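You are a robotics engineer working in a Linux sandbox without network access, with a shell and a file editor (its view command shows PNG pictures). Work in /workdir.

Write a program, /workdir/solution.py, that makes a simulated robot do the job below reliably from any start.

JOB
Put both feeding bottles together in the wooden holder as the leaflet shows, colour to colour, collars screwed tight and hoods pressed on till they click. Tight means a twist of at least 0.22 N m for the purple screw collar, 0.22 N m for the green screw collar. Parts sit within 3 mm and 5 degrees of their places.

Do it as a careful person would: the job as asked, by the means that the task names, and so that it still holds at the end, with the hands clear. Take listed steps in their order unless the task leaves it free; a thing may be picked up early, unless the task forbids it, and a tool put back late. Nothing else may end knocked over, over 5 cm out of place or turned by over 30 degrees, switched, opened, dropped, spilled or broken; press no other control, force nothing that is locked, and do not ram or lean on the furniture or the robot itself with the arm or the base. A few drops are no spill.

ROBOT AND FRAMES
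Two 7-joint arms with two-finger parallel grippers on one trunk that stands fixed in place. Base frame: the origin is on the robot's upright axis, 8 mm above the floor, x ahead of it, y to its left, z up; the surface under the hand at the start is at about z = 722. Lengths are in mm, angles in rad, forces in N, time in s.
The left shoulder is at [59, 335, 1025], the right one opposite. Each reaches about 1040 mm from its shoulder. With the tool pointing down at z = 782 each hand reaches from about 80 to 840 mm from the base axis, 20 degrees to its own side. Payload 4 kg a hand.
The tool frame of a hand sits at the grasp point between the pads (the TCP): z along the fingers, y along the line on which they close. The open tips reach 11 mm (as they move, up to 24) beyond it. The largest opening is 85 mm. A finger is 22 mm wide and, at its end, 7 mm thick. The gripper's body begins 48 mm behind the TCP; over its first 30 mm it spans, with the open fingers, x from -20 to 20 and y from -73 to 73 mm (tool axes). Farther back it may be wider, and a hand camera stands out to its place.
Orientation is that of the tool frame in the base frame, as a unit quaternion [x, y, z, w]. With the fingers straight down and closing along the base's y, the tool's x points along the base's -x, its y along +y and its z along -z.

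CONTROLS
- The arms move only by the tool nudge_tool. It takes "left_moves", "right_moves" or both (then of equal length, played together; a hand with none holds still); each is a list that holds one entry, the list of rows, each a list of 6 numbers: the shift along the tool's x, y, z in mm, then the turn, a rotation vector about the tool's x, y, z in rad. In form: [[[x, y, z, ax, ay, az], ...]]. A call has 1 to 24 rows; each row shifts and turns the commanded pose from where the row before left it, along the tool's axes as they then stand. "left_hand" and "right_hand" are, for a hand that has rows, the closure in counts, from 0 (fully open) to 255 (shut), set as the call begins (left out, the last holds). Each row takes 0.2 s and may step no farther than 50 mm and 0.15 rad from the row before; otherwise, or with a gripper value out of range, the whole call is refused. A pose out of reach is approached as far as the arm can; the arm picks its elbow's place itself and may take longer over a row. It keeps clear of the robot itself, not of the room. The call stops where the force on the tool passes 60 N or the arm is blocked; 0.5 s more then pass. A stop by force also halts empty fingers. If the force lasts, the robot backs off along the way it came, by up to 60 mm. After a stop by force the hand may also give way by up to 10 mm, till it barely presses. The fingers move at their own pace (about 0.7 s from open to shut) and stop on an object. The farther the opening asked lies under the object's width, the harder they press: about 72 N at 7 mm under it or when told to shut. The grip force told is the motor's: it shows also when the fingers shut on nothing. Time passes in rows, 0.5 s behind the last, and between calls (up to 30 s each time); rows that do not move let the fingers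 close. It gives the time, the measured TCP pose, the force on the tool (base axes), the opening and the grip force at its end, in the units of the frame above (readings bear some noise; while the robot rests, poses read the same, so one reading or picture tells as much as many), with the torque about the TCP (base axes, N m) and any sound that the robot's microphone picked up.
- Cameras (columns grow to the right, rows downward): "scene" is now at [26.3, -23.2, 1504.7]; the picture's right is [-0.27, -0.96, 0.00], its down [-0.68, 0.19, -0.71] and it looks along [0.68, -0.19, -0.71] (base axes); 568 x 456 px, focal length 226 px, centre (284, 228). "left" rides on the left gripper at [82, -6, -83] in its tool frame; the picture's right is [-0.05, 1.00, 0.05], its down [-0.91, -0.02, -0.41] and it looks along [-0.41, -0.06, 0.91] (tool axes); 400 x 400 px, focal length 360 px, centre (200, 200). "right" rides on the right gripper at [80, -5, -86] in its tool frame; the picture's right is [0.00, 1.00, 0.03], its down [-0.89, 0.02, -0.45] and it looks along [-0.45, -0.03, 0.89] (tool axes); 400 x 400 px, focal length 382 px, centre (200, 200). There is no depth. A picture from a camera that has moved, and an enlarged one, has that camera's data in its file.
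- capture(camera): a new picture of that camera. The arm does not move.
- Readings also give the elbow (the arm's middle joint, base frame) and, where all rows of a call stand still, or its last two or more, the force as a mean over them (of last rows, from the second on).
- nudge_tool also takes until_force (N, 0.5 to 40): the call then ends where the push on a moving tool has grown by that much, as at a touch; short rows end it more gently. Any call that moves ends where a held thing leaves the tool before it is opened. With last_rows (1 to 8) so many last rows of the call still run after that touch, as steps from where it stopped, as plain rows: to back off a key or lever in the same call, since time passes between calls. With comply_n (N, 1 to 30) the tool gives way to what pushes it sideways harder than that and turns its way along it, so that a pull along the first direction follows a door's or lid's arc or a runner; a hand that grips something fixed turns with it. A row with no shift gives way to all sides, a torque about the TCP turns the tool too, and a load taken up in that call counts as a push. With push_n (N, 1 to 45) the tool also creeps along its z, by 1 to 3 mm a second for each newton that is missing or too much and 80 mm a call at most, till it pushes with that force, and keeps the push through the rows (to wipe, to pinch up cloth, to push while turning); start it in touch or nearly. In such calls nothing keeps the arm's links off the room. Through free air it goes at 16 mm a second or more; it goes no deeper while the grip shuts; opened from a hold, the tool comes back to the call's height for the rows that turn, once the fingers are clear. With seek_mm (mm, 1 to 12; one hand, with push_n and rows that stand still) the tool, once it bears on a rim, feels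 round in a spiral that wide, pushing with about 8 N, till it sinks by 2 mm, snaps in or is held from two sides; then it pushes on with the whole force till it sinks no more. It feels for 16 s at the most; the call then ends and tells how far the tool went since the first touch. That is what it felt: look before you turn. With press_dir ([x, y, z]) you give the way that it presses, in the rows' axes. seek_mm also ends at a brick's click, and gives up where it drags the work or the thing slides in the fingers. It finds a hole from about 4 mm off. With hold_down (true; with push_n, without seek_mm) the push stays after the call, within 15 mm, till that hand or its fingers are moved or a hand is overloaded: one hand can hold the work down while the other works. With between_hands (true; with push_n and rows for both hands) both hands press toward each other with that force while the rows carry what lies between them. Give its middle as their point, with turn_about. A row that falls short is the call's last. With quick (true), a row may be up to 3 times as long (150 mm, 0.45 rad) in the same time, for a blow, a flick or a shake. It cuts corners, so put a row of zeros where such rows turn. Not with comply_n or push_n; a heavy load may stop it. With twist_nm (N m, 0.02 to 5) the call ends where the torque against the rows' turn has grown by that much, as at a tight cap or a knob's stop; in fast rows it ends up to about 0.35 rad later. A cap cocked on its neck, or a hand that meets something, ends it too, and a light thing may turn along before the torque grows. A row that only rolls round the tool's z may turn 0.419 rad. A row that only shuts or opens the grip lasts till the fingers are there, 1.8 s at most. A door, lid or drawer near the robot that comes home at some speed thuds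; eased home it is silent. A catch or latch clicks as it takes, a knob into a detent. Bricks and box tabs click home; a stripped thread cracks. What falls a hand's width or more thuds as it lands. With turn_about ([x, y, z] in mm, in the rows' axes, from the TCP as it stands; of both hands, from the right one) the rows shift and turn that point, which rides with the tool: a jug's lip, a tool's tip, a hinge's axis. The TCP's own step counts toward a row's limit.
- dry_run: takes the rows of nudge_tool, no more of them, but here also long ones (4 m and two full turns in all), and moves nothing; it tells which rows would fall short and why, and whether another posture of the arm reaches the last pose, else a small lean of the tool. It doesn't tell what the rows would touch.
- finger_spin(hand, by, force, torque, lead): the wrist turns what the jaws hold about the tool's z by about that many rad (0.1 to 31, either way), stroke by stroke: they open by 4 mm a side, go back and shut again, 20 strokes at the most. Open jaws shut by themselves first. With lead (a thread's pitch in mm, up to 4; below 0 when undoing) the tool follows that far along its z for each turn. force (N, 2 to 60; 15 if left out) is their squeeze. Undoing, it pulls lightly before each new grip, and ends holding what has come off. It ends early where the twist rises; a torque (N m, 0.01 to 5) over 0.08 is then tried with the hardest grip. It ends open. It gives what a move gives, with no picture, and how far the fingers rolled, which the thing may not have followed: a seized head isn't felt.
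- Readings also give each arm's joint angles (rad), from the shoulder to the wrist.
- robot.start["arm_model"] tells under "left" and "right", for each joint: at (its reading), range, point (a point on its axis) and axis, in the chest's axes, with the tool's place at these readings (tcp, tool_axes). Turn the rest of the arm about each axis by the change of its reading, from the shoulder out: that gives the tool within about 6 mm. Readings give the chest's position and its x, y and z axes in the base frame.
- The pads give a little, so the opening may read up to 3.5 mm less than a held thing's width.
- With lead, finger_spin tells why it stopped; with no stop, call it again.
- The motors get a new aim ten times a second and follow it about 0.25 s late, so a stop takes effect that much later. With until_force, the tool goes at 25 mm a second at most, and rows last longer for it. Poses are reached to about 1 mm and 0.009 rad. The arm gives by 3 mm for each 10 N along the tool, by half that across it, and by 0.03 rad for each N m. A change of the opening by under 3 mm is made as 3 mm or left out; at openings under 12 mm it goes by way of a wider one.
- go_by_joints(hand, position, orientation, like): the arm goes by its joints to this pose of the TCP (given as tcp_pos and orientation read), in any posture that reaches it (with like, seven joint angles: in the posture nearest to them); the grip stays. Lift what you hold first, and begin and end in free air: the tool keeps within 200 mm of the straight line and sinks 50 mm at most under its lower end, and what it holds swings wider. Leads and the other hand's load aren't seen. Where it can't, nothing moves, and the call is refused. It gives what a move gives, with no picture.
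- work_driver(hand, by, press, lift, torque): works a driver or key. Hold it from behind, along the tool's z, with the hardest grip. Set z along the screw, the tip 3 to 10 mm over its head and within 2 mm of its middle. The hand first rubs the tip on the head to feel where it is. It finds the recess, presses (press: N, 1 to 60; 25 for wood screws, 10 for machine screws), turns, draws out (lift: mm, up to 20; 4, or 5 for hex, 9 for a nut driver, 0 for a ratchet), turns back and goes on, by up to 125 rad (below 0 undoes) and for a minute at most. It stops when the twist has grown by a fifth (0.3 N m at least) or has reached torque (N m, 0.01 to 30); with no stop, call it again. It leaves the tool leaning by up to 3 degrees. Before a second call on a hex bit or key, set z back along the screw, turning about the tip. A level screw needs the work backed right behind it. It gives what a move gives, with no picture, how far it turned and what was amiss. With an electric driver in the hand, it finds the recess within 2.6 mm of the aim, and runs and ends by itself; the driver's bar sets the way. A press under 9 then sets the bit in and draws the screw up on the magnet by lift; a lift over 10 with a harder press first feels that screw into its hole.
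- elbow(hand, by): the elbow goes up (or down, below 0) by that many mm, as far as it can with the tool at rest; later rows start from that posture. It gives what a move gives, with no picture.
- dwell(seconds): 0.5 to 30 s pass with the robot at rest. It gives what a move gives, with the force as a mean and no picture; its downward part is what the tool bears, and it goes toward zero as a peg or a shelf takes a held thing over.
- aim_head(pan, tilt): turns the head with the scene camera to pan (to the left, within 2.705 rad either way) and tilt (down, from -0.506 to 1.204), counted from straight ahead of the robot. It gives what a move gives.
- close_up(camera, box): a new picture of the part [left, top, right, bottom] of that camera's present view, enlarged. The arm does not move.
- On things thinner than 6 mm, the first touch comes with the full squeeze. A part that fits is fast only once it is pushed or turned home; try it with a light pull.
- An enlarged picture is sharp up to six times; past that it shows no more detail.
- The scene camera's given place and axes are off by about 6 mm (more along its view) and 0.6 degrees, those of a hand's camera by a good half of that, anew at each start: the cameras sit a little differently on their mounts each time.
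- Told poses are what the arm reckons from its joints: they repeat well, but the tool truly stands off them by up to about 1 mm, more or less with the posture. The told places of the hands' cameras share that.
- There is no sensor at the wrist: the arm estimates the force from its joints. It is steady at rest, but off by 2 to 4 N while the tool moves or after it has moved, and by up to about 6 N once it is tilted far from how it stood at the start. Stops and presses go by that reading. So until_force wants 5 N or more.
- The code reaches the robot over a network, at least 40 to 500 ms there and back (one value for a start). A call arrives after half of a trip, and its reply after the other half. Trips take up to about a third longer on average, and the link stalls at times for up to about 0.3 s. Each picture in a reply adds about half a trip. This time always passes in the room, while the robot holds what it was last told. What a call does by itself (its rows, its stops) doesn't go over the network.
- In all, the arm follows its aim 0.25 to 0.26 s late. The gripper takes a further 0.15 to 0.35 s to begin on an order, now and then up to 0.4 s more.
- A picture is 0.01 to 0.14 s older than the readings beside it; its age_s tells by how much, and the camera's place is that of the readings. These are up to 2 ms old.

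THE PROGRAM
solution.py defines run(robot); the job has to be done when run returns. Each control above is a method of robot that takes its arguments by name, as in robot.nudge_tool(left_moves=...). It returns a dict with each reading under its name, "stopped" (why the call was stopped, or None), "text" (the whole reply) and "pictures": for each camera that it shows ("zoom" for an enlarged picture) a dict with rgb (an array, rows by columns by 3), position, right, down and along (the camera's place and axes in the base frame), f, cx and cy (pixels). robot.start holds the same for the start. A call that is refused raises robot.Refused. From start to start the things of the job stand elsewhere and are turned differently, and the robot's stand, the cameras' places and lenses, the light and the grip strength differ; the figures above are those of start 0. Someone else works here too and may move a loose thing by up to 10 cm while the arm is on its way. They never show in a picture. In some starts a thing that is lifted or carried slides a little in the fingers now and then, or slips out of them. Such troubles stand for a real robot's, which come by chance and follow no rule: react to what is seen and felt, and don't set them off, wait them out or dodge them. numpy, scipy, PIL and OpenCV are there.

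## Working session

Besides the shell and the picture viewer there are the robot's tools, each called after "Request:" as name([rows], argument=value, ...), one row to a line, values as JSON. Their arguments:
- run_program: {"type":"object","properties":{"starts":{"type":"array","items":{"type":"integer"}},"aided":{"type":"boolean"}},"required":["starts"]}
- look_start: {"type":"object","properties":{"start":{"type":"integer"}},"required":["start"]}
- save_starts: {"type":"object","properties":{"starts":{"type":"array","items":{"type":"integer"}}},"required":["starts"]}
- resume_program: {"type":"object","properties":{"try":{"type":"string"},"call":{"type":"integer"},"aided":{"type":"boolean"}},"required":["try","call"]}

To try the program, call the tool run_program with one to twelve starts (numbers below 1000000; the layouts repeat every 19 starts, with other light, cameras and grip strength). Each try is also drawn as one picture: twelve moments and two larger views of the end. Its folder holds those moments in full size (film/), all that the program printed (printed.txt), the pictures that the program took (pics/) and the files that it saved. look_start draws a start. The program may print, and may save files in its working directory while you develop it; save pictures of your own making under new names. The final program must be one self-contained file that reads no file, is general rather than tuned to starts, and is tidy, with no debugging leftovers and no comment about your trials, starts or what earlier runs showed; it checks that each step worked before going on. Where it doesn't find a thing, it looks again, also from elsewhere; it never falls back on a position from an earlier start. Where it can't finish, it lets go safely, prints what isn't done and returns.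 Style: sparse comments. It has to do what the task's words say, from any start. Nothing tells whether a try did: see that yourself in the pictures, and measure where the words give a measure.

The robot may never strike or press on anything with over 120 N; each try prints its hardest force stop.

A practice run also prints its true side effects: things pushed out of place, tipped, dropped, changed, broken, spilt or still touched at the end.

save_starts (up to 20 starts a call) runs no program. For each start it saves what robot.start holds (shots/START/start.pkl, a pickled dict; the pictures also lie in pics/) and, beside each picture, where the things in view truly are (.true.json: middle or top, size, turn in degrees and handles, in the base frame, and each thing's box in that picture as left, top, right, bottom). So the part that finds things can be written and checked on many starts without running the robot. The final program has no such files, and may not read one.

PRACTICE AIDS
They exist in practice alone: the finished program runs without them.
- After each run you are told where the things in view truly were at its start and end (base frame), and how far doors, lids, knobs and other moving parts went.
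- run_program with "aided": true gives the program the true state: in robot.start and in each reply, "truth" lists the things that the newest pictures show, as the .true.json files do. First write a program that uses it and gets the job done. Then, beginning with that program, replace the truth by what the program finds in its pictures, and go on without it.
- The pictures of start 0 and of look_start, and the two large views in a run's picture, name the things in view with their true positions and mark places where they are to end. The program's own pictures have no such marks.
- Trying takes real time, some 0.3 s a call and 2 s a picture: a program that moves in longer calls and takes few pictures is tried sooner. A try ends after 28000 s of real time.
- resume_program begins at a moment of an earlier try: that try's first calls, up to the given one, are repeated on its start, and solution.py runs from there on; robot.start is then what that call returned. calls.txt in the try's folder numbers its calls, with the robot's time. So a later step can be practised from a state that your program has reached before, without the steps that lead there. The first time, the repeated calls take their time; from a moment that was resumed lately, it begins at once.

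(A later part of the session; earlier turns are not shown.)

```bash
cd /workdir; cat src/h_job.py
```

```text
# ---------------------------------------------------------------- the job

SURE = 0.38
TOUCH = 7
PUSH = 50
# The twist asked for, and what the torque reading may add in a slow turn.
PROOF = 0.22 + 0.14
# A grip makes these oval, so they are let go this far over their seats and then pushed home.
SOFT = {"teat": 7, "hood": 0}


def name_of(kind, colour):
    return f"{colour} {kind}" if kind not in PAINTS else f"{kind} of the {colour} bottle"


def solve_cameras(marks, sights):
    """The hand cameras' errors, the marks' places, the table's height and the scale.

    Each hand saw one mark from several sides: `sights` holds its (view, fitted body) pairs.
    """
    def unpack(x):
        rows = x[2:].reshape(-1, 8)
        return rows[:, :6], [Body(mark.kind, [*row[6:], x[0]], x[1], colour=mark.colour)
                             for mark, row in zip(marks, rows)]

    def misfit(x):
        out = []
        for error, mark, pairs in zip(*unpack(x), sights):
            out.append(error / [2.5, 2.5, 2.5, 0.005, 0.005, 0.005])
            for view, body in pairs:
                true = view.corrected(error)
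                seen = view.axes @ (body.middle - view.eye) * mark.scale / body.scale
                off = true.axes @ (mark.middle - true.eye) - seen
                out.append((off - 0.7 * unit(seen) * (off @ unit(seen))) / 0.25)
        return np.concatenate(out)

    start = np.concatenate([[marks[0].p[2], marks[0].scale], *([0] * 6 + [*mark.p[:2]] for mark in marks)])
    result = least_squares(misfit, least_squares(misfit, start, x_scale="jac").x, x_scale="jac", loss="soft_l1")
    return *unpack(result.x), float(np.sqrt(np.mean(result.fun ** 2)))


class Job:
    def __init__(self, robot):
        self.rig = Rig(robot)
        self.hands = [Hand(self.rig, name) for name in SIDES]
        self.table = Table()
        self.plan = Planner(self.table, self.hands)
        self.head_error = np.zeros(6)
        self.marks, self.sights, self.mark_pixels, self.poor_marks = [], [], [], []
        self.overview = None
        self.misses, self.fumbles, self.lost = 0, 0, {}
        self.staged = None
        self.doubtful = None
        self.turned, self.fast = [], []

    # moving about

    def travel(self, hand, p, R):
        up, over, down, posture = self.plan.path(hand, p, R)
        for pose, far in ((up, False), (over, True), (down, False)):
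            shift, spin = length(pose[0] - hand.p), length(turn_of(pose[1] @ hand.R.T))
            if far and (shift > 90 or spin > 0.2):
                hand.swing_to(*pose, posture)
            elif (shift > 3 or spin > 0.02) and hand.move(*pose)["stopped"]:
                raise Trouble(f"the {hand.name} hand was stopped on its way")

    def park(self, hand):
        if length(hand.p - hand.rest[0]) > 20:
            self.travel(hand, *hand.rest)

    def rise(self, hand):
        """Lifts the hand straight up till it and its load are clear."""
        p, R = hand.p, hand.R
        top = p
        for up in range(0, 160, 10):
            q = hand.joints(p + UP * up, R)
            if q is not None:
                top = p + UP * up
                if self.plan.gap(hand, top, R, q) > 15:
                    break
        if top[2] > p[2] + 1:
            hand.move(top, step=12)

    def approach(self, hand, p, R, body):
        """Takes the hand near (p, R), to where it sees a body."""
        self.travel(hand, self.plan.vantage(hand, p, R, body), R)

    # looking

    def survey(self):
        """Maps the table from a mosaic of the head camera's close-ups."""
        for hand in self.hands:
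            self.park(hand)
        whole = View.of(self.rig.call("capture", camera="scene")["pictures"]["scene"])
        rim = Sighting(whole, self.table.bare_points()).rim(self.table.z)
        pixels = whole.project(np.array([[*p, self.table.z + up] for p in rim for up in (0, 60)]))
        zoom = 800 / whole.f
        tile = (whole.size / zoom).astype(int)
        low, high = (np.clip(v, 0, whole.size - tile) for v in (pixels.min(axis=0), pixels.max(axis=0) - tile))
        mosaic = View(cv2.resize(whole.rgb, None, fx=zoom, fy=zoom), whole.eye, whole.axes, whole.f * zoom,
                      (whole.centre + 0.5) * zoom - 0.5)
        steps = [np.linspace(a, b, int(np.ceil((b - a) / n)) + 1).astype(int) for a, b, n in zip(low, high, tile)]
        for corner in itertools.product(*steps):
            box = np.r_[corner, corner + tile].tolist()
            part = View.of(self.rig.call("close_up", camera="scene", box=box)["pictures"]["zoom"])
            k = mosaic.f / part.f
            cv2.warpAffine(part.rgb, np.c_[k * np.eye(2), mosaic.centre - k * part.centre], mosaic.size.tolist(),
                           mosaic.rgb, cv2.INTER_LINEAR, cv2.BORDER_TRANSPARENT)
        self.overview = mosaic.cropped((low + high + tile) / 2 * zoom, ((high - low + tile) / 2 + [10, 50]) * zoom)
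        self.read_overview()

    def read_overview(self):
        self.table.take_in(self.overview.corrected(self.head_error), [h.held for h in self.hands if h.held])

    def sweep(self, likely):
        """Takes a hand's camera over some likely places, then over the whole table; gives (hand, sighting)."""
        table = self.table
        grid = [np.array([x, y, table.z]) for x in (470, 660, 850) for y in range(-560, 561, 280)]
        looks = [(at_height(spot, table.z), 350, *way) for way in ((0, 0.4), (1.5, 0), (-1.5, 0)) for spot in likely]
        looks += [(spot, 420, 0, 0.4) for spot in sorted(grid, key=lambda spot: length(spot - likely[0]))]
        for spot, distance, yaw, tilt in looks:
            hand = min(self.hands, key=lambda h: length(h.shoulder - spot))
            out = heading(spot - hand.shoulder)
            tools = [turn(level(out - np.pi / 2) * lean) @ tool_axes(out + yaw, tilt) for lean in (0, 0.2, 0.4, 0.6, -0.3)]
            poses = [(spot - R @ (hand.lens.eye + distance * hand.lens.axes[2]), R) for R in tools]
            self.park(self.plan.other(hand))
            for pose in self.plan.clear_poses(hand, poses, 20)[:1]:
                self.travel(hand, *pose)
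                yield hand, Sighting(hand.look(), table.bare_points())

    def find_holder(self):
        table = self.table
        for _, sighting in self.sweep([np.array([*table.rim.mean(axis=0), table.z])]):
            for holder in sighting.find(table, [("holder", None)], table.bodies()):
                return table.move_holder(holder)
        raise Trouble("the holder is nowhere to be seen")

    def hunt(self, sort):
        """Looks from nearby for a part that the head camera does not show well."""
        for hand, sighting in self.sweep([*self.lost.get(sort, []), self.table.holder.p]):
            for guesses in sighting.hints(self.table, *sort):
                match = self.glance(hand, guesses[0], 25)
                body = wobbled(match, [match(guess, ASKEW, 8, 4) for guess in guesses])
                if body.score > SURE + 0.08 and sighting.paint_area(body) > 60:
                    return body
        raise Trouble(f"the {sort[0]} is nowhere to be seen")

    def locate(self, sort):
        table = self.table
        if self.misses >= 2:
            self.misses, table.loose = 0, [b for b in table.loose if b.sort != sort]
        elif all(b.sort != sort for b in table.loose):
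            self.survey()
        if all(b.sort != sort for b in table.loose):
            table.loose.append(self.hunt(sort))
        return [b for b in table.loose if b.sort == sort]

    def screens(self, hand, body):
        return hand.screens(hand.p, hand.R) + self.table.bodies(but=[body])

    def calibrate(self, hand):
        """Finds the error of a hand's camera by looking at one small part from several sides."""
        table = self.table

        def unfitness(body):
            room = table.clearance(np.array([[*body.at(90), 0]]), [body])
            return (abs(length((body.p - hand.shoulder)[:2]) - 480) / 100 + (80 - room) / 25 + 5 * body.lean
                    + ("insert", "collar", "teat").index(body.kind) / 2 - 2 * body.score
                    + 3 * sum(length(body.p - p) < 20 for p in self.poor_marks))

        mark = min((b for b in table.loose if b.kind in ("insert", "collar", "teat")), key=unfitness, default=None)
        if mark is None:
            raise Trouble("no small part is to be seen")
        self.park(self.plan.other(hand))
        self.poor_marks.append(mark.p)
        out, guess, pairs = heading(mark.p - hand.shoulder), mark, []
        for yaw, tilt, distance in ((0, 0, 230), (-2, 0, 190), (0, 0.45, 200), (0, -0.2, 300), (2, 0, 190)):
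            tools = [turn(level(out - np.pi / 2) * lean) @ tool_axes(out + yaw, tilt) for lean in np.arange(0, 1, 0.1)]
            poses = [(guess.middle - R[:, 2] * (distance + more), R) for R in tools for more in (0, 60)]
            poses = self.plan.clear_poses(hand, poses, 35)
            if not poses:
                continue
            self.travel(hand, *poses[0])
            search = 24 if pairs else 42
            view, screens = hand.look(guess, search), self.screens(hand, mark)
            free = freedom((10, 10, 10), (0.005, 0.005, 0))
            body = clearest(fit(view, guess.posed(guess.p + k * (guess.middle - view.eye)), free, screens, search)
                            for k in np.linspace(-0.12, 0.12, 13))
            if body.score > SURE:
                pairs.append((view, body))
                middle = view.on_plane(view.project(body.middle), mark.middle[2])
                scale = body.scale * length(middle - view.eye) / length(body.middle - view.eye)
                guess = Body(mark.kind, at_height(middle, mark.p[2]), scale, colour=mark.colour)
            elif not pairs:
                break
        if len(pairs) < 4:
            raise Trouble(f"the {hand.name} camera lost sight of its mark")
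        errors, marks, misfit = solve_cameras([*self.marks, guess], [*self.sights, pairs])
        if misfit > 1.5:
            raise Trouble(f"the {hand.name} camera's views disagree")
        self.marks, self.poor_marks = marks, []
        self.sights.append(pairs)
        self.mark_pixels.append(self.overview.corrected(self.head_error).project(mark.middle))
        hand.table_tint = np.median(np.vstack([tints(view.rgb).reshape(-1, 3) for view, _ in pairs]), axis=0)
        for each, error in zip(self.hands, errors):
            each.camera_error = error
        table.z, table.scale, table.loose = marks[0].p[2], marks[0].scale, []
        self.align_head()

    def align_head(self):
        """Corrects the head camera so that it sees the marks where the hands measured them."""
        spread = np.array([5, 5, 8, 0.008, 0.008, 0.008])
        places = np.array([mark.middle for mark in self.marks])

        def misfit(x):
            return np.r_[x, (self.overview.corrected(x * spread).project(places) - self.mark_pixels).ravel()]

        self.head_error = least_squares(misfit, np.zeros(6)).x * spread
        self.read_overview()

    def glance(self, hand, body, margin):
        """Takes a close-up of a body. Gives a function that fits a guess to it, by outline and by colour."""
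        view, screens = hand.look(body, margin), self.screens(hand, body)
        tint = tints(view.rgb) - hand.table_tint

        def match(guess, free, search, reach=2.0):
            seen = fit(view, guess, free, screens, search, reach)
            seen.score *= min(1, 2 * paint_share(view, tint, seen, screens), 3 * share_shown(view, seen, screens))
            return seen

        return match

    def examine(self, hand, body, search):
        """Measures a loose part anew and enters it in the map."""
        table, match = self.table, self.glance(hand, body, search + 4)
        seen = match(body, ASKEW if table.perched(body) else sliding(body, 4, 0.7), search)
        if search > 10:
            plain = body.lean < 0.1 and seen.score > 0.55
            guesses = [pose.posed(pose.p + at_height(body.middle - pose.middle, 0))
                       for pose in table.poses(*body.sort, fallen=True) if abs(pose.axis[2]) > 0.99 or not plain]
            rivals = [seen, clearest(match(guess, sliding(guess, 4, 0.7), search, 3) for guess in guesses)]
            rivals += [] if plain else [wobbled(match, rivals)]
            doubts = 0.08 * table.perched(body), 0.02, 0.1
            seen = rivals[np.argmax([rival.score - doubt for rival, doubt in zip(rivals, doubts)])]
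        table.loose.remove(body)
        if seen.score < SURE:
            self.misses, self.lost[body.sort] = self.misses + 1, [body.middle]
            raise Trouble(f"the {body.kind} is not where it was seen")
        table.loose.append(seen)
        self.staged = seen if body is self.staged else None
        return seen

    def examine_held(self, hand):
        """Measures how the load sits in the fingers."""
        if not hand.grips:
            raise Trouble(f"the {hand.held.kind} has slipped out of the fingers")
        p, R, guess = hand.p, hand.R, hand.load
        view, pivot = hand.look(guess, 10), p + R[:, 2] * (tip_reach(hand.opening) - 7)
        free, screens = freedom((2, 0.7, 2), (0.015, 0.05, 0), R), [Fingers(p, R, hand.opening)]
        seen = fit(view, guess, free, screens, reach=1.5, pivot=pivot)
        for tilt, drop in itertools.product((0, -0.12, 0.12, -0.3, 0.3), (0, 5, 10)):
            if seen.score < 0.6:
                slid = guess.posed(guess.p - UP * drop).turned(turn(R[:, 1] * tilt), pivot)
                slid = fit(view, slid, 2 * free, screens, 7, pivot=pivot)
                seen = slid if slid.score > seen.score + 0.03 else seen
        if seen.score < 0.8 * SURE:
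            raise Trouble(f"the {guess.kind} does not sit in the fingers as it should")
        hand.held = seen.seen_from(p, R)

    def base_of(self, colour):
        """The thing by which the next part's seat is measured."""
        return ([self.table.holder] + [b for b in self.table.stacks[colour] if b.kind != "tube"])[-1]

    def examine_fixed(self, hand, colour):
        """Measures anew where a bottle, or its empty hole, is."""
        table, body = self.table, self.base_of(colour)
        seen = self.glance(hand, body, 16)(body, sliding(body, 3, 0.7), 14)
        if seen.score < 0.85 * SURE:
            raise Trouble(f"the {body.kind} is not where it was")
        if body is table.holder:
            table.move_holder(seen)
        else:
            table.move_stack(colour, seen.p)

    # handling

    def lower(self, hand, p, R, step=2.5):
        """Moves down to p, feeling for a touch; tells how far short it ended."""
        touches = 0
        for _ in range(12):
            before = hand.p[2]
            goal = p if before - p[2] < 16 * step else at_height(p, before - 12 * step)
            touched = bool(hand.move(goal, R, step, until_force=TOUCH)["stopped"])
            touches += touched
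            if hand.p[2] < p[2] + 2.7 or hand.p[2] > before - 0.7 or touches == 3 or (goal is p and not touched):
< truncated lines 298-380 >
...f not np.isfinite(cost):
            raise Trouble("its seat is out of reach with this grip")
        R = tool_axes(yaw, hand.load_tilt)
        for _ in range(4):
            p, R = self.upright_pose(hand, R, at_height(seat, rim + 22))
            self.approach(hand, p, R, self.base_of(colour))
            self.examine_fixed(hand, colour)
            self.examine_held(hand)
            seat = table.seat(kind, colour)
            p, R = self.upright_pose(hand, hand.R, seat)
            self.travel(hand, p + UP * (rim + 20 - seat[2]), R)
            hand.settle(p + UP * (rim + 5 - seat[2]), R)
            goal = p + UP * SOFT.get(kind, -1)
            short = self.lower(hand, goal, R)
            if short > 6 and kind not in SOFT and hand.grips:
                hand.nudge([np.zeros(6)] * 5, push_n=10, seek_mm=4, press_dir=(-UP @ hand.R).tolist())
                short = self.lower(hand, at_height(hand.p, goal[2]), R)
            if 2.7 < short < 10 and kind not in SOFT and hand.grips:
                back, _ = hand.press(PUSH / 2)
                short = hand.p[2] - goal[2]
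                hand.move(hand.p + back)
            if short < 6 or not hand.grips:
                break
            hand.move(p + UP * (rim + 22 - seat[2]), step=10)
        else:
            raise Trouble(f"the {kind} does not go into its seat")
        felt_home = hand.grips and short < 2.7
        stack.append(self.release(hand).posed(seat, np.eye(3)))
        if not self.seated(hand, colour):
            raise Trouble(f"the {kind} is not in its seat")
        if felt_home and kind in ("insert", "tube") and stack[-1].p[2] < seat[2] + 2.5:
            self.fast.append(stack[-1])
        self.doubtful = None

    def seated(self, hand, colour):
        """Looks whether the newest part of a bottle sits upright on it; if not, it counts as loose again."""
        table, stack = self.table, self.table.stacks[colour]
        part = stack[-1]
        self.approach(hand, hand.p, hand.R, part)
        table.loose = [b for b in table.loose if b.sort != part.sort or not table.perched(b)]
        match, free = self.glance(hand, part, 14), freedom((2, 2, 2), (0.04, 0.04, 0))
        home, put_on = (table.seat(part.kind, colour, heights) for heights in (HOME, PUT_ON))
        seen = clearest(match(part.posed(at_height(home, z)), free, search)
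                        for z in np.arange(home[2], put_on[2] + 6, 3.5) for search in (0, 12))
        for lift, lean, a in itertools.product((7, 18), (0.1, 0.4, 0.7), HEADINGS[::4]):
            if seen.score < 0.45 and part not in self.turned + self.fast:
                askew = part.posed(put_on + UP * lift)
                askew = match(askew.turned(turn(level(a) * lean), askew.middle), 2.5 * free, 16, 3)
                seen = askew if askew.score > max(seen.score, SURE) + 0.08 else seen
        if seen.score > 0.85 * SURE and seen.lean < 0.2 and seen.p[2] < put_on[2] + 10:
            table.move_stack(colour, seen.p)
            part.p[2] = max(seen.p[2], home[2]) if part.kind != "bottle" and part not in self.fast else home[2]
            return True
        if part in self.turned:
            raise Trouble("the collar is not where it was")
        stack.pop()
        table.loose += [seen] if seen.score > SURE else []
        return False

    def review(self, colour):
        """Finds out how far a bottle has really got; its next part may be on it if that is not on the table."""
        table, stack = self.table, self.table.stacks[colour]
        missing = table.missing(table.stacked() + [b for b in table.loose if not table.perched(b)])
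        for sort in [sort_of(kind, colour) for kind in ORDER[len(stack):][:1]]:
            if sort in missing and set(stack[1:]) <= set(self.fast):
                stack.append(Body(sort[0], table.seat(sort[0], colour), table.scale, colour=sort[1]))
        before = list(table.loose)
        while stack and set(table.loose) <= set(before):
            hand, R = self.plan.reach_for(stack[-1], stack + [b for b in table.loose if table.perched(b)])
            self.park(self.plan.other(hand))
            self.approach(hand, stack[-1].top + UP * 60, R, stack[-1])
            if self.seated(hand, colour):
                break
        self.doubtful = None
        self.read_overview()

    def add(self, kind, colour):
        """Fetches a part and puts it on its bottle, with stops on the table where it has to be gripped anew."""
        table = self.table
        for hand in self.hands:
            if hand.held:
                return self.put_on(hand, colour)
        for _ in range(8):
            self.doubtful = colour
            bodies = self.locate(sort_of(kind, colour))
            seat, stack = table.seat(kind, colour), table.stacks[colour]
            side = np.sign(seat[1] - table.holder.p[1])
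            body = max(bodies, key=lambda b: side * b.p[1] + 2000 * (b is self.staged or table.perched(b)))
            self.doubtful = colour if table.perched(body) else None
            rise = table.rim_of(colour) + 45 - seat[2]
            (cost, hand, tilt, yaw, _), apart = self.plan.carry(body, body.posed(seat, np.eye(3)), stack, rise)
            goal = None
            if cost >= (12 if kind == "tube" or body is self.staged else apart + 0.6):
                detour = self.plan.stopover(body)
                if detour[0] < cost + 2 and (cost == np.inf or body is not self.staged):
                    cost, hand, tilt, yaw, goal_yaw, goal = detour
            if cost == np.inf or (self.fumbles >= 3 and body.lean > 0.3):
                self.drag(body)
            elif self.pick(hand, body, yaw, tilt):
                if not goal:
                    return self.put_on(hand, colour)
                self.set_down(hand, goal, goal.R @ tool_axes(goal_yaw, tilt))
                self.staged = table.loose[-1]
        raise Trouble(f"the {kind} cannot be gripped well")

    def enclose(self, hand, part, yaw, tilt, rise, low=None):
        """Brings the open fingers down round a bottle or its collar."""
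        hand.grip(width_of(part) + 16)
        p, R = grasp_pose(part, yaw, tilt, low)
        self.approach(hand, p + UP * rise, R, self.base_of(part.colour))
        self.examine_fixed(hand, part.colour)
        p, R = grasp_pose(part, yaw, tilt, low)
        hand.settle(at_height(p, hand.p[2]), R)
        if self.lower(hand, p, R, 5) > 3:
            raise Trouble(f"the fingers met something beside the {part.kind}")
        hand.settle(p, R)

    def screw(self, colour):
        """Screws a collar tight. If pressing does not keep the bottle still, the other hand holds it next time."""
        table, stack = self.table, self.table.stacks[colour]
        bottle, collar = stack[0], stack[-1]
        home, again = table.seat("collar", colour, HOME)[2], collar in self.turned
        (hand, yaw, tilt, stroke), hold = self.plan.screwing(stack, again)
        helper, self.doubtful = self.plan.other(hand), colour
        self.park(hand if hold else helper)
        if hold:
            self.enclose(helper, bottle, *hold, 130 * table.scale, STEADY_AT)
            helper.grip(width_of(bottle) - 8)
        self.enclose(hand, collar, yaw - stroke / 2, tilt, 65)
        self.turned.append(collar)
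        tight = self.turn_home(hand, collar, home, yaw, tilt, stroke, PROOF + (0.2 if hold else 0 if again else 0.03))
        hand.move(hand.p + UP * 65, step=15)
        self.seated(hand, colour)
        if hold:
            self.park(hand)
            helper.grip(width_of(bottle) + 16)
            helper.move(helper.p + UP * 130 * table.scale, step=15)
        if not tight or collar.p[2] > home + 3:
            raise Trouble("the collar has not come tight yet")
        self.mark_fast(colour)

    def mark_fast(self, colour):
        part = self.table.stacks[colour][-1]
        part.p = self.table.seat(part.kind, colour, HOME)
        self.fast.append(part)
        self.doubtful = None

    def turn_home(self, hand, collar, home, yaw, tilt, stroke, proof):
        """Runs the collar down stroke by stroke; tells whether it then holds the twist `proof`."""
        def regrip():
            now = heading(np.cross(UP, hand.R[:, 1]))
            by = (yaw - now + 0.5) % (2 * np.pi) - 0.5
            yaws = np.linspace(now, now + by, int(abs(by) / 0.14) + 2)
            poses = [grasp_pose(collar, a, tilt) for a in yaws]
            if hand.follow(poses)["stopped"]:
                raise Trouble("the hand met something beside the collar")
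            hand.move(*poses[-1])
            hand.grip(0)
            if abs(hand.opening - width_of(collar)) > 6:
                raise Trouble("the fingers missed the collar")

        def twist(by, step, torque):
            regrip()
            back, _ = hand.press(PUSH)
            p, R = hand.p, hand.R
            turns = [(turn(-UP * a), a) for a in np.linspace(0, by, int(by / step) + 2)[1:]]
            stopped = hand.follow([(collar.p + T @ (p - collar.p) - UP * lead * a, T @ R) for T, a in turns],
                                  twist_nm=torque)["stopped"]
            if not stopped:
                hand.move(hand.p + back)
                collar.p[2] = max(home, collar.p[2] - lead * by)
            hand.grip(width_of(collar) + 12)
            return "torque" in str(stopped)

        lead = 0.5 * collar.scale
        to_go = (collar.p[2] - home) / lead + 2.5
        strokes = int(np.ceil(to_go / stroke))
        for _ in range(strokes):
            if twist(to_go / strokes, 0.14, 0.8):
                break
        return any(twist(0.5, 0.03, proof) for _ in range(3))

    def push_home(self, colour):
        """Presses a bottle's newest part home with the shut finger tips, and feels how high it then stands."""
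        table, stack = self.table, self.table.stacks[colour]
        part, self.doubtful = stack[-1], colour
        hand, R = self.plan.reach_for(part, stack)
        tip = lowest_tip(R)
        self.park(self.plan.other(hand))
        self.approach(hand, part.top - tip + UP * 30, R, self.base_of(colour))
        self.examine_fixed(hand, colour)
        hand.grip(0)
        hand.settle(part.top - tip + UP * 12, R)
        top = part.posed(table.seat(part.kind, colour, HOME)).top
        self.lower(hand, top - tip, R)
        back, snapped = hand.press(18 if part.kind in ("tube", "teat") else PUSH)
        proud = (hand.p + tip - top)[2]
        hand.move(hand.p + back + UP * 30, step=15)
        hand.grip(width_of(part) + SPARE)
        if not self.seated(hand, colour) or (proud < -5.5 and part.kind != "teat" and not snapped):
            raise Trouble(f"the {part.kind} has left its seat")
        if proud > 5.5 and part.top[2] > top[2] + 3 and not snapped:
            table.loose.append(stack.pop())
            self.doubtful = None
        if proud > (4.5 if snapped else 2) or (part.kind == "teat" and part.top[2] > top[2] + 3):
            raise Trouble(f"the {part.kind} does not go home")
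        self.mark_fast(colour)

    # keeping on

    def withdraw(self, keep):
        """Frees and parks the hands. Unless `keep`, they put down what they still hold."""
        for hand in sorted(self.hands, key=lambda h: h.R[2, 2]):
            if hand.held and not hand.grips:
                self.lost[hand.held.sort], hand.held = [hand.p], None
            if hand.reading("contact_force")[2] > 12:
                hand.move(hand.p + UP * 0.7 * hand.reading("contact_force")[2])
            if not hand.held:
                hand.grip(hand.opening + 15)
            self.rise(hand)
            if hand.held and not keep:
                self.put_aside(hand)
            self.park(hand)

    def put_aside(self, hand):
        """Lowers the load onto a bare place and lets go; upright if the arm can, but a tube aslant."""
        leans = (1.5, -1.5, 1, -1, 0.5, -0.5) if hand.held.kind == "tube" else (0, None)
        for lean, spot, a in itertools.product(leans, self.table.free_spots()[:40:4], (0, 0.8, -0.8)):
            R = turn(UP * (heading(spot - hand.shoulder) + a - heading(np.cross(UP, hand.R[:, 1])))) @ hand.R
            R = R if lean is None else self.upright_pose(hand, R, spot, turn(R[:, 1] * lean) @ UP)[1]
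            load = hand.held.carried(spot - R @ hand.held.middle, R).resting(spot[2])
            p = load.p - R @ hand.held.p
            if hand.joints(p, R) is not None and self.plan.clear_poses(hand, [(p + UP * 40, R)], 25):
                self.travel(hand, p + UP * 40, R)
                self.lower(hand, p - UP, R)
                return self.release(hand)
        raise Trouble(f"there is no place to put the {hand.held.kind} down")

    def recover(self, keep):
        self.withdraw(keep)
        self.survey()
        if self.doubtful and not any(hand.held for hand in self.hands):
            self.review(self.doubtful)

    def begin(self):
        self.rig.call("aim_head", pan=0.0, tilt=0.9)
        for hand in self.hands:
            hand.swing_to(*hand.rest, hand.joints(*hand.rest))
        self.survey()

    def steps_left(self):
        """What is still to do, in the leaflet's order, as (name, method, arguments)."""
        table = self.table
        if table.clutter is None:
            yield "looking over the table", self.begin, []
        for hand in self.hands[len(self.marks):]:
            yield f"checking the {hand.name} camera", self.calibrate, [hand]
        if not table.holder:
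            yield "finding the holder", self.find_holder, []
        far_first = sorted(COLOURS, key=lambda colour: -table.seat("bottle", colour)[0]) if table.holder else COLOURS
        for (k, kind), colour in itertools.product(enumerate(ORDER), far_first):
            stack = table.stacks[colour]
            if len(stack) <= k:
                yield f"placing the {name_of(kind, colour)}", self.add, [kind, colour]
            if k and not (len(stack) > k and stack[k] in self.fast):
                fasten = self.screw if kind == "collar" else self.push_home
                yield f"fastening the {name_of(kind, colour)}", fasten, [colour]

    def run(self):
        failures, upset = Counter(), False
        while (step := next(self.steps_left(), None)) and failures[step[0]] < 10:
            name, method, arguments = step
            if upset and self.table.clutter is not None:
                method, arguments = self.recover, [failures[name] == 1]
            upset = not attempt(name, method, *arguments)
            failures[name] += upset
        any(attempt("drawing back", self.withdraw, False) for _ in range(3))
        left = [name for name, _, _ in self.steps_left()]
        print("Not done: " + ", ".join(left) if left else "Both bottles are put together.")


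def attempt(name, method, *arguments):
    try:
        method(*arguments)
    except (Trouble, ArithmeticError, LookupError, ValueError, cv2.error) as trouble:
        print(f"While {name}: {trouble}")
        return False
    return True


def run(robot):
    Job(robot).run()
```

```bash
cd /workdir; sed -n 292,385p src/h_job.py
```

```text
        for _ in range(12):
            before = hand.p[2]
            goal = p if before - p[2] < 16 * step else at_height(p, before - 12 * step)
            touched = bool(hand.move(goal, R, step, until_force=TOUCH)["stopped"])
            touches += touched
            if hand.p[2] < p[2] + 2.7 or hand.p[2] > before - 0.7 or touches == 3 or (goal is p and not touched):
                break
        return hand.p[2] - p[2]

    def pick(self, hand, body, yaw, tilt):
        """Lifts a part, unless it turns out to lie in a way that needs another grip; tells whether it did."""
        table, width, planned = self.table, width_of(body, tilt), body
        self.park(self.plan.other(hand))
        hand.grip(width + SPARE)
        p, R = grasp_pose(body, yaw, tilt)
        rise = UP * max(55, body.surface[:, 2].max() + 40 - p[2])
        self.approach(hand, p + rise, R, body)
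        for search in (22, 8, 8, 8):
            if search > 10 or share_shown(hand.camera(hand.p, hand.R), body, self.screens(hand, body)) > 0.3:
                body = self.examine(hand, body, search)
            if angle(planned.axis, body.axis) > 0.3 or abs(planned.middle[2] - body.middle[2]) > 15:
                return False
            self.fumbles += search > 10
            body.R = swing(planned.axis, body.axis) @ planned.R
            p, R = grasp_pose(body, yaw, tilt)
            slack = 7 if table.perched(body) else 3
            if length(hand.p - p) < slack:
                break
            if search > 10 and length((hand.p - p)[:2]) > 25:
                self.travel(hand, p + rise, R)
            hand.settle(at_height(p, hand.p[2]), R)
            if self.lower(hand, p, R, 5) > slack:
                raise Trouble(f"the fingers met something beside the {body.kind}")
        hand.settle(p, R)
        hand.grip(width - (4.5 if body.kind == "hood" else 7))
        table.loose.remove(body)
        if not hand.grips or hand.opening > width + 4:
            hand.grip(width + SPARE)
            raise Trouble(f"the fingers missed the {body.kind}")
        squash = min(1, hand.opening / width) if body.kind in SOFT else 1
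        held = Body(body.kind, body.p, body.scale, body.R @ turn(UP * yaw), body.colour, squash)
        hand.held = held.seen_from(hand.p, hand.R)
        hand.held.p[1] -= hand.held.at(GRIPS[body.kind][1])[1]
        if hand.move(hand.p + rise, step=12)["stopped"] or not hand.grips:
            raise Trouble(f"the {body.kind} did not come up with the hand")
        self.misses = self.fumbles = 0
        return True

    def upright_pose(self, hand, R, foot, axis=UP):
        """The tool's pose, near R, in which its load stands at `foot`."""
        R = swing(R @ hand.held.axis, axis) @ R
        return foot - R @ hand.held.p, R

    def release(self, hand):
        """Lets go and lifts the hand clear; gives the body as it was left."""
        load = hand.load
        hand.grip(width_of(load, hand.load_tilt) + SPARE)
        hand.held = None
        hand.move(hand.p + UP * max(40, load.surface[:, 2].max() + 38 - hand.p[2]), step=15)
        return Body(load.kind, load.p, load.scale, load.R, load.colour)

    def set_down(self, hand, goal, R):
        """Puts the load on a bare place of the table."""
        self.travel(hand, *self.upright_pose(hand, R, goal.p + UP * 40, goal.axis))
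        self.examine_held(hand)
        p, R = self.upright_pose(hand, hand.R, goal.p, goal.axis)
        hand.settle(p + UP * 12, R)
        self.lower(hand, p - UP, R)
        self.table.loose.append(goal.posed(at_height(self.release(hand).p, goal.p[2])))

    def drag(self, body):
        """Draws a part that the fingers cannot get round to a freer place."""
        hand, p, R, shift = self.plan.dragging(body)
        self.park(self.plan.other(hand))
        self.travel(hand, p + UP * 60, R)
        hand.grip(0)
        self.table.loose.remove(body)
        self.fumbles, self.lost[body.sort] = 0, [body.middle + shift]
        hand.move(p - UP * 4, step=2.5, until_force=5)
        hand.move(hand.p + shift - UP * 3, step=5, until_force=2 * TOUCH)
        hand.move(hand.p + UP * 40, step=15)
        hand.grip(40)

    def put_on(self, hand, colour):
        """Sets the load into its seat on one of the bottles."""
        table, kind, self.doubtful = self.table, hand.held.kind, colour
        stack, seat, rim = table.stacks[colour], table.seat(kind, colour), table.rim_of(colour)
        cost, yaw = self.plan.best_yaw(hand, hand.held.posed(seat, np.eye(3)), hand.load_tilt, stack, rim + 45 - seat[2])
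        if not np.isfinite(cost):
            raise Trouble("its seat is out of reach with this grip")
        R = tool_axes(yaw, hand.load_tilt)
        for _ in range(4):
            p, R = self.upright_pose(hand, R, at_height(seat, rim + 22))
            self.approach(hand, p, R, self.base_of(colour))
```

```bash
cd /workdir; cat src/g_plan.py src/f_arm.py
```

```text
# ---------------------------------------------------------------- planning

# The width at which a part is gripped, and the height on it down to which the fingers reach.
GRIPS = {"bottle": (52, 66), "insert": (22.4, 11.2), "tube": (15, 91), "teat": (27.6, 6),
         "collar": (46.5, 3), "hood": (48, 14)}
STEADY_AT = 58
TILTS = (0, 0.15, 0.3, 0.45, 0.6, 0.75, 0.9, 1.05, 1.2, 1.4, 1.9, 2.1, 2.4, 2.75, np.pi,
         -0.2, -0.45, -0.7, -0.9, -1.1, -1.4, -1.9, -2.1, -2.4, -2.75)
SPARE = 20


def width_of(body, tilt=0.0):
    return (GRIPS[body.kind][0] if abs(tilt) < 1.7 else 2 * body.shape.radius) * body.scale


def grasp_pose(body, yaw, tilt, low=None):
    """The tool's pose for a grip across the body's axis; yaw and tilt count in the body's frame."""
    R = body.R @ tool_axes(yaw, tilt)
    corner = np.sign(tilt) * PAD * (R[:, 0] - np.cos(2 * tilt) * body.R @ level(yaw))
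    tip = body.at(low or GRIPS[body.kind][1]) + corner if abs(tilt) < 1.7 else body.middle + 6 * R[:, 2]
    tip[2] = max(tip[2], body.bottom + 2 + PAD * abs(R[2, 0]))
    return tip - R[:, 2] * tip_reach(width_of(body, tilt)), R


def lowest_tip(R):
    """From the TCP to where the shut finger tips touch something level."""
    return R[:, 2] * tip_reach(0) - PAD * R[:, 0] * (R[2, 0] > 0.05)


def cheapest(options):
    return min(options, key=lambda option: option[0])


def ball_gap(a, b):
    return float((cdist(a[:, :3], b[:, :3]) - a[:, 3:] - b[:, 3]).min())


class Planner:
    """Chooses hands, grips, viewpoints and paths that are in reach and clear of things."""

    def __init__(self, table, hands):
        self.table, self.hands = table, hands

    def other(self, hand):
        return self.hands[hand is self.hands[0]]

    def gap(self, hand, p, R, q, but=()):
        """How far the hand and its load keep off the table, its things and the other arm."""
        balls = hand.balls(p, R, q, hand.opening)
        if hand.held:
            points = hand.held.carried(p, R).surface[::9]
            balls = np.vstack([balls, np.c_[points, np.zeros(len(points))]])
        return min(self.table.clearance(balls, but), (balls[:, 2] - balls[:, 3]).min() - self.table.z,
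                   ball_gap(balls, self.other(hand).present_balls()))

    def clear_poses(self, hand, poses, gap):
        return [(p, R) for p, R in poses if (q := hand.joints(p, R)) is not None and self.gap(hand, p, R, q) > gap]

    def effort(self, hand, body, yaw, tilt, but, rise=70.0, low=None):
        """How awkward it is to come down on a body with this grip."""
        p, R = grasp_pose(body, yaw, tilt, low)
        if R[2, 2] > 0.05:
            return np.inf
        q, raised = hand.joints(p, R), hand.joints(p + UP * rise, R)
        if q is None or raised is None:
            return np.inf
        balls = hand.balls(p, R, q, width_of(body, tilt) + SPARE)
        gap = min(self.table.clearance(balls, but), (balls[:, 2] - balls[:, 3])[PAD_BALLS:].min() - self.table.z)
        if gap < -6:
            return np.inf
        strain = sum(max(0, 0.7 - j[3]) + 3 * max(0, 0.45 - abs(j[5])) for j in (q, raised))
        return strain + 0.12 * abs(q[6]) + 0.2 * abs(q[4]) + max(0, 18 - gap) ** 2 / 80 + 2 * max(0, 2 - gap)

    def best_yaw(self, hand, body, tilt, but, rise=70.0):
        across = heading(body.R[2])
        yaws = HEADINGS if abs(body.axis[2]) > 0.95 else (across, across + np.pi)
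        return cheapest((self.effort(hand, body, yaw, tilt, but, rise), yaw) for yaw in yaws)

    def carry(self, body, goal, beside, rise):
        """The cheapest way to take a body to a goal in one grip: (cost, hand, tilt, yaw there, yaw at the goal)."""
        ways, picks, puts = [], [], []
        for hand, tilt in itertools.product(self.hands, [t for t in TILTS if abs(t) > 1.7 or body.lean < 2.05]):
            hides_tip = body.kind == "tube" and 0.5 < tilt < 1
            slant = abs(tilt) + 0.2 * (tilt < 0) + 1.5 * hides_tip
            pick, yaw = self.best_yaw(hand, body, tilt, [body])
            put, goal_yaw = self.best_yaw(hand, goal, tilt, [body, *beside], rise)
            ways.append((pick + put + slant, hand, tilt, yaw, goal_yaw))
            picks.append(pick + slant / 2)
            puts.append(put + slant)
        return cheapest(ways), min(picks) + min(puts)

    def stopover(self, body):
        """A bare place to set a body down at for a better grip, as upright as can be, and the way there."""
        options = []
        for lean in [0.95 * (body.lean > 2.05)] * (body.kind != "tube") + FALLEN[body.kind]:
            rest = body.posed(body.p, turn([0, lean, 0]))
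            for spot in self.table.free_spots(but=[body])[:12:4]:
                there = rest.posed(rest.p + spot - rest.middle).resting(self.table.z)
                goals = [there.turned(turn(UP * a), spot) for a in (HEADINGS[::3] if 0 < lean < 3 else [0])]
                options += [(*self.carry(body, goal, [], 70)[0], goal) for goal in goals]
                if cheapest(options)[0] < 2 + 2 * body.lean:
                    return cheapest(options)
            if cheapest(options)[0] < 10:
                break
        return cheapest(options)

    def dragging(self, body):
        """How shut finger tips can draw a body to a freer place: (hand, tool's place, tool's axes, shift)."""
        table, options = self.table, [(np.inf,)]
        for hand, a, tilt, yaw in itertools.product(self.hands, HEADINGS[::2], (0, 0.3, 0.6, 0.9), HEADINGS[::3]):
            R, way = tool_axes(yaw, tilt), level(a)
            p = body.middle + 5 * way + 4 * UP - lowest_tip(R)
            poses = [(place, R, hand.joints(place, R)) for place in (p, p + 50 * way, p + 60 * UP)]
            if all(q is not None for _, _, q in poses):
                gap = min(table.clearance(hand.balls(*pose, 0), [body]) for pose in poses)
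                places = [body.middle + far * way for far in (15, 50)]
                room = sum(min(45, table.clearance(np.array([[*place, 0]]), [body])) for place in places)
                cost = 4 * max(0, 6 - gap) - room + 0.2 * length(places[1][:2] - [560, 0]) + 8 * tilt
                options += [(cost, hand, p, R, 50 * way)] * bool(gap > -8)
        if not np.isfinite(cheapest(options)[0]):
            raise Trouble(f"the {body.kind} is out of reach")
        return cheapest(options)[1:]

    def vantage(self, hand, p, R, body):
        """A place near p from which the hand's camera sees as much as it can of a body."""
        others = self.table.bodies(but=[body])
        options = []
        sideways = [np.zeros(3)] + [level(a) * r for r in (30, 60) for a in HEADINGS[::3]]
        sights = [hand.lens.eye + far * np.array([x, y, 1]) @ hand.lens.axes
                  for x in (-0.25, 0, 0.25) for y in (-0.2, 0.1) for far in (200, 270, 340)]
        places = [p + UP * up + side for up in (0, 35, 70, 120) for side in sideways]
        for place in places + [body.middle - R @ sight for sight in sights]:
            q, detour = hand.joints(place, R), 0.002 * length(place - p)
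            if q is None or (options and detour > cheapest(options)[0]) or self.gap(hand, place, R, q) < 12:
                continue
            shown = share_shown(hand.camera(place, R), body, hand.screens(place, R) + others)
            options.append((1 - shown + detour, place))
        if not options:
            raise Trouble(f"there is no clear view of the {body.kind}")
        return cheapest(options)[1]

    def path(self, hand, p, R):
        """Three poses by which the hand gets to (p, R) over whatever stands between, and its posture at the second."""
        def raised(place, axes, z):
            place = at_height(place, max(place[2], z))
            inward = -level(heading(place - axes[:, 2] * LINKS[2] - hand.shoulder))
            places = (place + inward * d for d in (0, 15, -15, 30, -30, 60, -60, 100, 150))
            return next(((v, axes) for v in places if hand.joints(v, axes) is not None), None)

        options = []
        for z in min(p[2], hand.p[2]) + np.arange(0, 330, 30):
            poses = [raised(hand.p, hand.R, 0), raised(hand.p, hand.R, z), raised(p, R, z), (p, R)]
            if None in poses or hand.joints(p, R) is None:
                continue
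            qs = [hand.joints(*pose, like) for pose, like in zip(poses, [hand.q] * 2 + [hand.joints(p, R)] * 2)]
            gaps = []
            for a, b in zip(qs, qs[1:]):
                for q in np.linspace(a, b, int(abs(b - a) @ [25, 20, 0, 15, 8, 8, 3]) + 2):
                    joints, axes = hand.chain(q)
                    gaps.append(self.gap(hand, joints[-1], axes, q))
            if min(gaps) > min(25, gaps[0] - 1, gaps[-1] - 1):
                return *poses[1:], qs[2]
            options.append((-min(gaps), (*poses[1:], qs[2])))
        if not options or cheapest(options)[0] > -3:
            raise Trouble(f"the {hand.name} hand has no clear way")
        return cheapest(options)[1]

    def screwing(self, stack, steadied):
        """How a collar is turned, as (hand, first yaw, tilt, stroke), and the other hand's (yaw, tilt) at the bottle."""
        bottle, collar = (b.posed(b.p, np.eye(3)) for b in (stack[0], stack[-1]))

        def grips(hand, body, tilt, rise, low=None):
            for yaw in HEADINGS:
                cost = self.effort(hand, body, yaw, tilt, stack, rise, low)
                p, R = grasp_pose(body, yaw, tilt, low)
                yield cost, (yaw, tilt), hand.balls(p, R, hand.joints(p, R), width_of(body) + 12) if cost < 12 else None

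        def crowding(balls, others):
            return 0 if balls is None or others is None else max(0, 15 - ball_gap(balls, others)) ** 2 / 15

        options = [(np.inf,)]
        for hand in self.hands:
            holds = [(15 * steadied, None, None)]
            for tilt in (1.25, 1.4, 1.5) if steadied else ():
                holds += [g for g in grips(self.other(hand), bottle, tilt, 130, STEADY_AT) if g[0] < 12]
            for tilt in (0, 0.15, 0.3, 0.45, 0.6, 0.75):
                turns = list(grips(hand, collar, tilt, 65))
                for cost, hold, holding in holds:
                    costs = [c + crowding(balls, holding) for c, _, balls in turns]
                    for steps in range(2, 4 if hold else 19):
                        worst = np.max([np.roll(costs, k) for k in range(steps + 1)], axis=0)
                        options.append((cost + worst.min() + 2 * tilt + 10 / steps,
                                        (hand, HEADINGS[np.argmin(worst)], tilt, HEADINGS[steps]), hold))
        if not np.isfinite(cheapest(options)[0]):
            raise Trouble("the collar is out of reach")
        return cheapest(options)[1:]

    def reach_for(self, body, beside):
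        """The handiest way to come down on a body's top: the hand and the tool's axes."""
        over = body.posed(body.top - UP * GRIPS[body.kind][1] * body.scale, np.eye(3))
        options = []
        for hand, tilt in itertools.product(self.hands, TILTS[:7]):
            cost, yaw = self.best_yaw(hand, over, tilt, beside, 45)
            options.append((cost + 2 * tilt, hand, tool_axes(yaw, tilt)))
        if not np.isfinite(cheapest(options)[0]):
            raise Trouble(f"the {body.kind} is out of reach")
        return cheapest(options)[1:]


# ---------------------------------------------------------------- arms

LINKS = (420.8, 314.4, 309.5)
PAD = 11
PAD_BALLS = 12
# An arm that is held farther than this off its aim counts as blocked.
MOST_GIVE = 38


class Rig:
    """The robot with its latest readings."""

    def __init__(self, robot):
        self.robot, self.readings = robot, robot.start

    def call(self, control, **arguments):
        try:
            reply = getattr(self.robot, control)(**arguments)
        except self.robot.Refused as refusal:
            raise Refusal(f"{control} was refused: {refusal}") from None
        if "left_tcp_pos" in reply:
            self.readings = reply
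        return reply


class Hand:
    """One arm. `held` is the body in its fingers, in the tool's frame."""

    def __init__(self, rig, name):
        self.rig, self.name, self.side = rig, name, SIDES[name]
        self.shoulder = np.array(rig.readings["chest position"]) + [60, 329 * self.side, 0]
        self.signs = np.array([-self.side, 1, self.side, 1, self.side, 1, self.side])
        self.rest = self.shoulder + [270, 190 * self.side, 35], tool_axes(0.6 * self.side)
        view = View.of(rig.readings["pictures"][name])
        self.lens = View(view.rgb, (view.eye - self.p) @ self.R, view.axes @ self.R, view.f, view.centre)
        self.camera_error, self.table_tint = np.zeros(6), np.zeros(3)
        self.held = None

    def reading(self, what):
        return np.array(self.rig.readings[f"{self.name}_{what}"], float)

    @property
    def p(self):
        return self.reading("tcp_pos")

    @property
    def R(self):
        return Rotation.from_quat(self.reading("orientation")).as_matrix()

    @property
    def q(self):
        return self.reading("joint angles") * self.signs

    @property
    def opening(self):
        return float(self.reading("grip_width"))

    @property
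    def grips(self):
        return self.reading("grip_force") > 1.2

    @property
    def load(self):
        return self.held.carried(self.p, self.R)

    @property
    def load_tilt(self):
        return float(np.arctan2(self.held.axis[0], -self.held.axis[2]))

    def joints(self, p, R, like=np.zeros(7)):
        """The joint angles for a pose with the elbow up and the forearm rolled as in `like`, or None."""
        upper, fore, hand = LINKS
        wrist = p - R[:, 2] * hand - self.shoulder
        bend = (wrist @ wrist - upper ** 2 - fore ** 2) / (2 * upper * fore)
        if not -0.75 < bend < 0.93 or wrist[0] < 120:
            return None
        elbow = np.arccos(bend)
        lift = angle(wrist, UP) - np.arcsin(fore * np.sin(elbow) / length(wrist))
        M = (turn(UP * heading(wrist)) @ turn([0, lift + elbow, 0])).T @ R
        roll = like[4] + wrap(2 * (heading(M[:, 2]) - like[4])) / 2
        M = turn(-UP * roll) @ M
        q = np.array([heading(wrist), lift, 0, elbow, roll, np.arctan2(M[0, 2], M[2, 2]),
                      np.arctan2(-M[1, 0], -M[1, 1])])
        return q if abs(q[5]) < 1.95 and (abs(q[6]) < 2.85 or like.any()) else None

    def chain(self, q):
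        """The shoulder, elbow, wrist and TCP at these joint angles, and the tool's axes."""
        points, R = [self.shoulder], np.eye(3)
        for k, link in enumerate(LINKS):
            R = R @ turn(UP * q[2 * k]) @ turn([0, q[2 * k + 1], 0])
            points.append(points[-1] + R[:, 2] * link)
        return np.array(points), R @ turn(UP * (q[6] + np.pi))

    def balls(self, p, R, q, opening):
        """Balls (x, y, z, radius) that fill the finger pads, then the rest of the hand and the arm."""
        half, tip = opening / 2, tip_reach(opening)
        finger = np.array([(6, half + 4, tip - 5, 5.5), (5, half + 7, tip - 15, 8), (5, half + 7, tip - 29, 8),
                           (8, half + 10, tip - 44, 10), (7, half + 25, tip - 53, 11),
                           (7, half / 2 + 44, tip - 77, 12), (7, 62, tip - 101, 12), (0, 13, -71, 21)])
        fingers = (finger[:, None] * [[1, 1, 1, 1], [-1, 1, 1, 1], [1, -1, 1, 1], [-1, -1, 1, 1]]).reshape(-1, 4)
        camera = self.lens.eye - 17 * self.lens.axes[2]
        balls = np.vstack([fingers, [(*camera, 24), (-45, 0, -106, 28), (58, 20, -160, 32), (58, -20, -160, 32)],
                           [(0, 0, z, 45) for z in (-135, -190, -250)]])
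        balls[:, :3] = p + balls[:, :3] @ R.T
        joints = self.chain(q)[0]
        arm = np.vstack([np.linspace(joints[0], joints[1], 7), np.linspace(joints[1], joints[2], 7)])
        return np.vstack([balls, np.c_[arm, np.full(len(arm), 58)]])

    def present_balls(self):
        return self.balls(self.p, self.R, self.q, self.opening)

    def nudge(self, rows, **options):
        for first in range(0, len(rows), 24):
            moves = {f"{self.name}_moves": [np.array(rows[first:first + 24], float).tolist()]}
            reply = self.rig.call("nudge_tool", **moves, **options)
            if reply["stopped"]:
                break
        return reply

    def follow(self, poses, **options):
        path = [(self.p, self.R), *poses]
        return self.nudge([[*(b - a) @ A, *turn_of(A.T @ B)] for (a, A), (b, B) in zip(path, path[1:])], **options)

    def move(self, p, R=None, step=30.0, **options):
        """A straight move in rows of at most `step` mm."""
        p0, R0 = self.p, self.R
        w = np.zeros(3) if R is None else turn_of(R @ R0.T)
        n = int(max(length(p - p0) / step, length(w) / 0.12)) + 1
        return self.follow([(p0 + (p - p0) * k / n, turn(w * k / n) @ R0) for k in range(1, n + 1)], **options)

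    def settle(self, p, R):
        """A straight move that is repeated till the tool is just there."""
        for _ in range(3):
            if self.move(p, R)["stopped"]:
                raise Trouble(f"the {self.name} hand was stopped on its way")
            if length(self.p - p) < 0.5:
                break

    def swing_to(self, p, R, q):
        """Goes by the joints to a pose and a posture; in several legs if it is refused in one."""
        def leg(place, axes, posture):
            reply = self.rig.call("go_by_joints", hand=self.name, position=place.tolist(),
                                  orientation=Rotation.from_matrix(axes).as_quat().tolist(),
                                  like=(posture * self.signs).tolist())
            if reply["stopped"] or length(self.p - place) > 15:
                raise Trouble(f"the {self.name} hand was stopped on its way: {reply['stopped']}")

        try:
            leg(p, R, q)
        except Refusal:
            for between in np.linspace(self.q, q, 6)[1:-1]:
                joints, axes = self.chain(between)
                with contextlib.suppress(Refusal):
                    leg(joints[-1], axes, between)
            leg(p, R, q)

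    def grip(self, opening):
        self.nudge([np.zeros(6)] * 3, **{f"{self.name}_hand": counts(opening)})

    def press(self, force):
        """Pushes straight down with a force, or till something snaps. Gives the way back and whether it did."""
        height, idle = self.p[2], self.reading("contact_force")[2]
        depth, push, stiffness, snapped = 0.0, 0.0, 2.6, False
        while push < force - 3 and not snapped:
            step = min((force - push) / stiffness, MOST_GIVE - max(idle, 0) - depth + height - self.p[2])
            if step < 1:
                break
            reply = self.move(self.p - UP * step, step=4)
            snapped = any(sound in str(reply.get("heard")) for sound in ("snap", "click"))
            if reply["stopped"]:
                return np.zeros(3), snapped
            gain = self.reading("contact_force")[2] - idle - push
            depth, push, stiffness = depth + step, push + gain, np.clip(gain / step, 1.4, 5)
            if height - self.p[2] > 18:
                break
        return UP * depth, snapped

    def camera(self, p, R):
        lens = self.lens
        return View(lens.rgb, p + R @ lens.eye, lens.axes @ R.T, lens.f, lens.centre).corrected(self.camera_error)

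    def screens(self, p, R):
        """What of the hand hides things from its camera."""
        return [Fingers(p, R, self.opening)] + ([self.held.carried(p, R)] if self.held else [])

    def look(self, body=None, margin=0.0):
        """A picture, enlarged to a body and a margin round it."""
        if body is None:
            picture = self.rig.call("capture", camera=self.name)["pictures"][self.name]
        else:
            view = self.camera(self.p, self.R)
            pixels = np.clip(view.project(body.surface), 0, view.size)
            side = np.ptp(pixels, axis=0).max() + 2 * margin / view.mm_per_pixel(body.middle)
            side = int(np.clip(side, view.size.min() / 6, view.size.min()))
            corner = np.clip((pixels.min(axis=0) + pixels.max(axis=0) - side) / 2, 0, view.size - side).astype(int)
            box = [*corner.tolist(), *(corner + side).tolist()]
            picture = self.rig.call("close_up", camera=self.name, box=box)["pictures"]["zoom"]
        return View.of(picture).corrected(self.camera_error)
```

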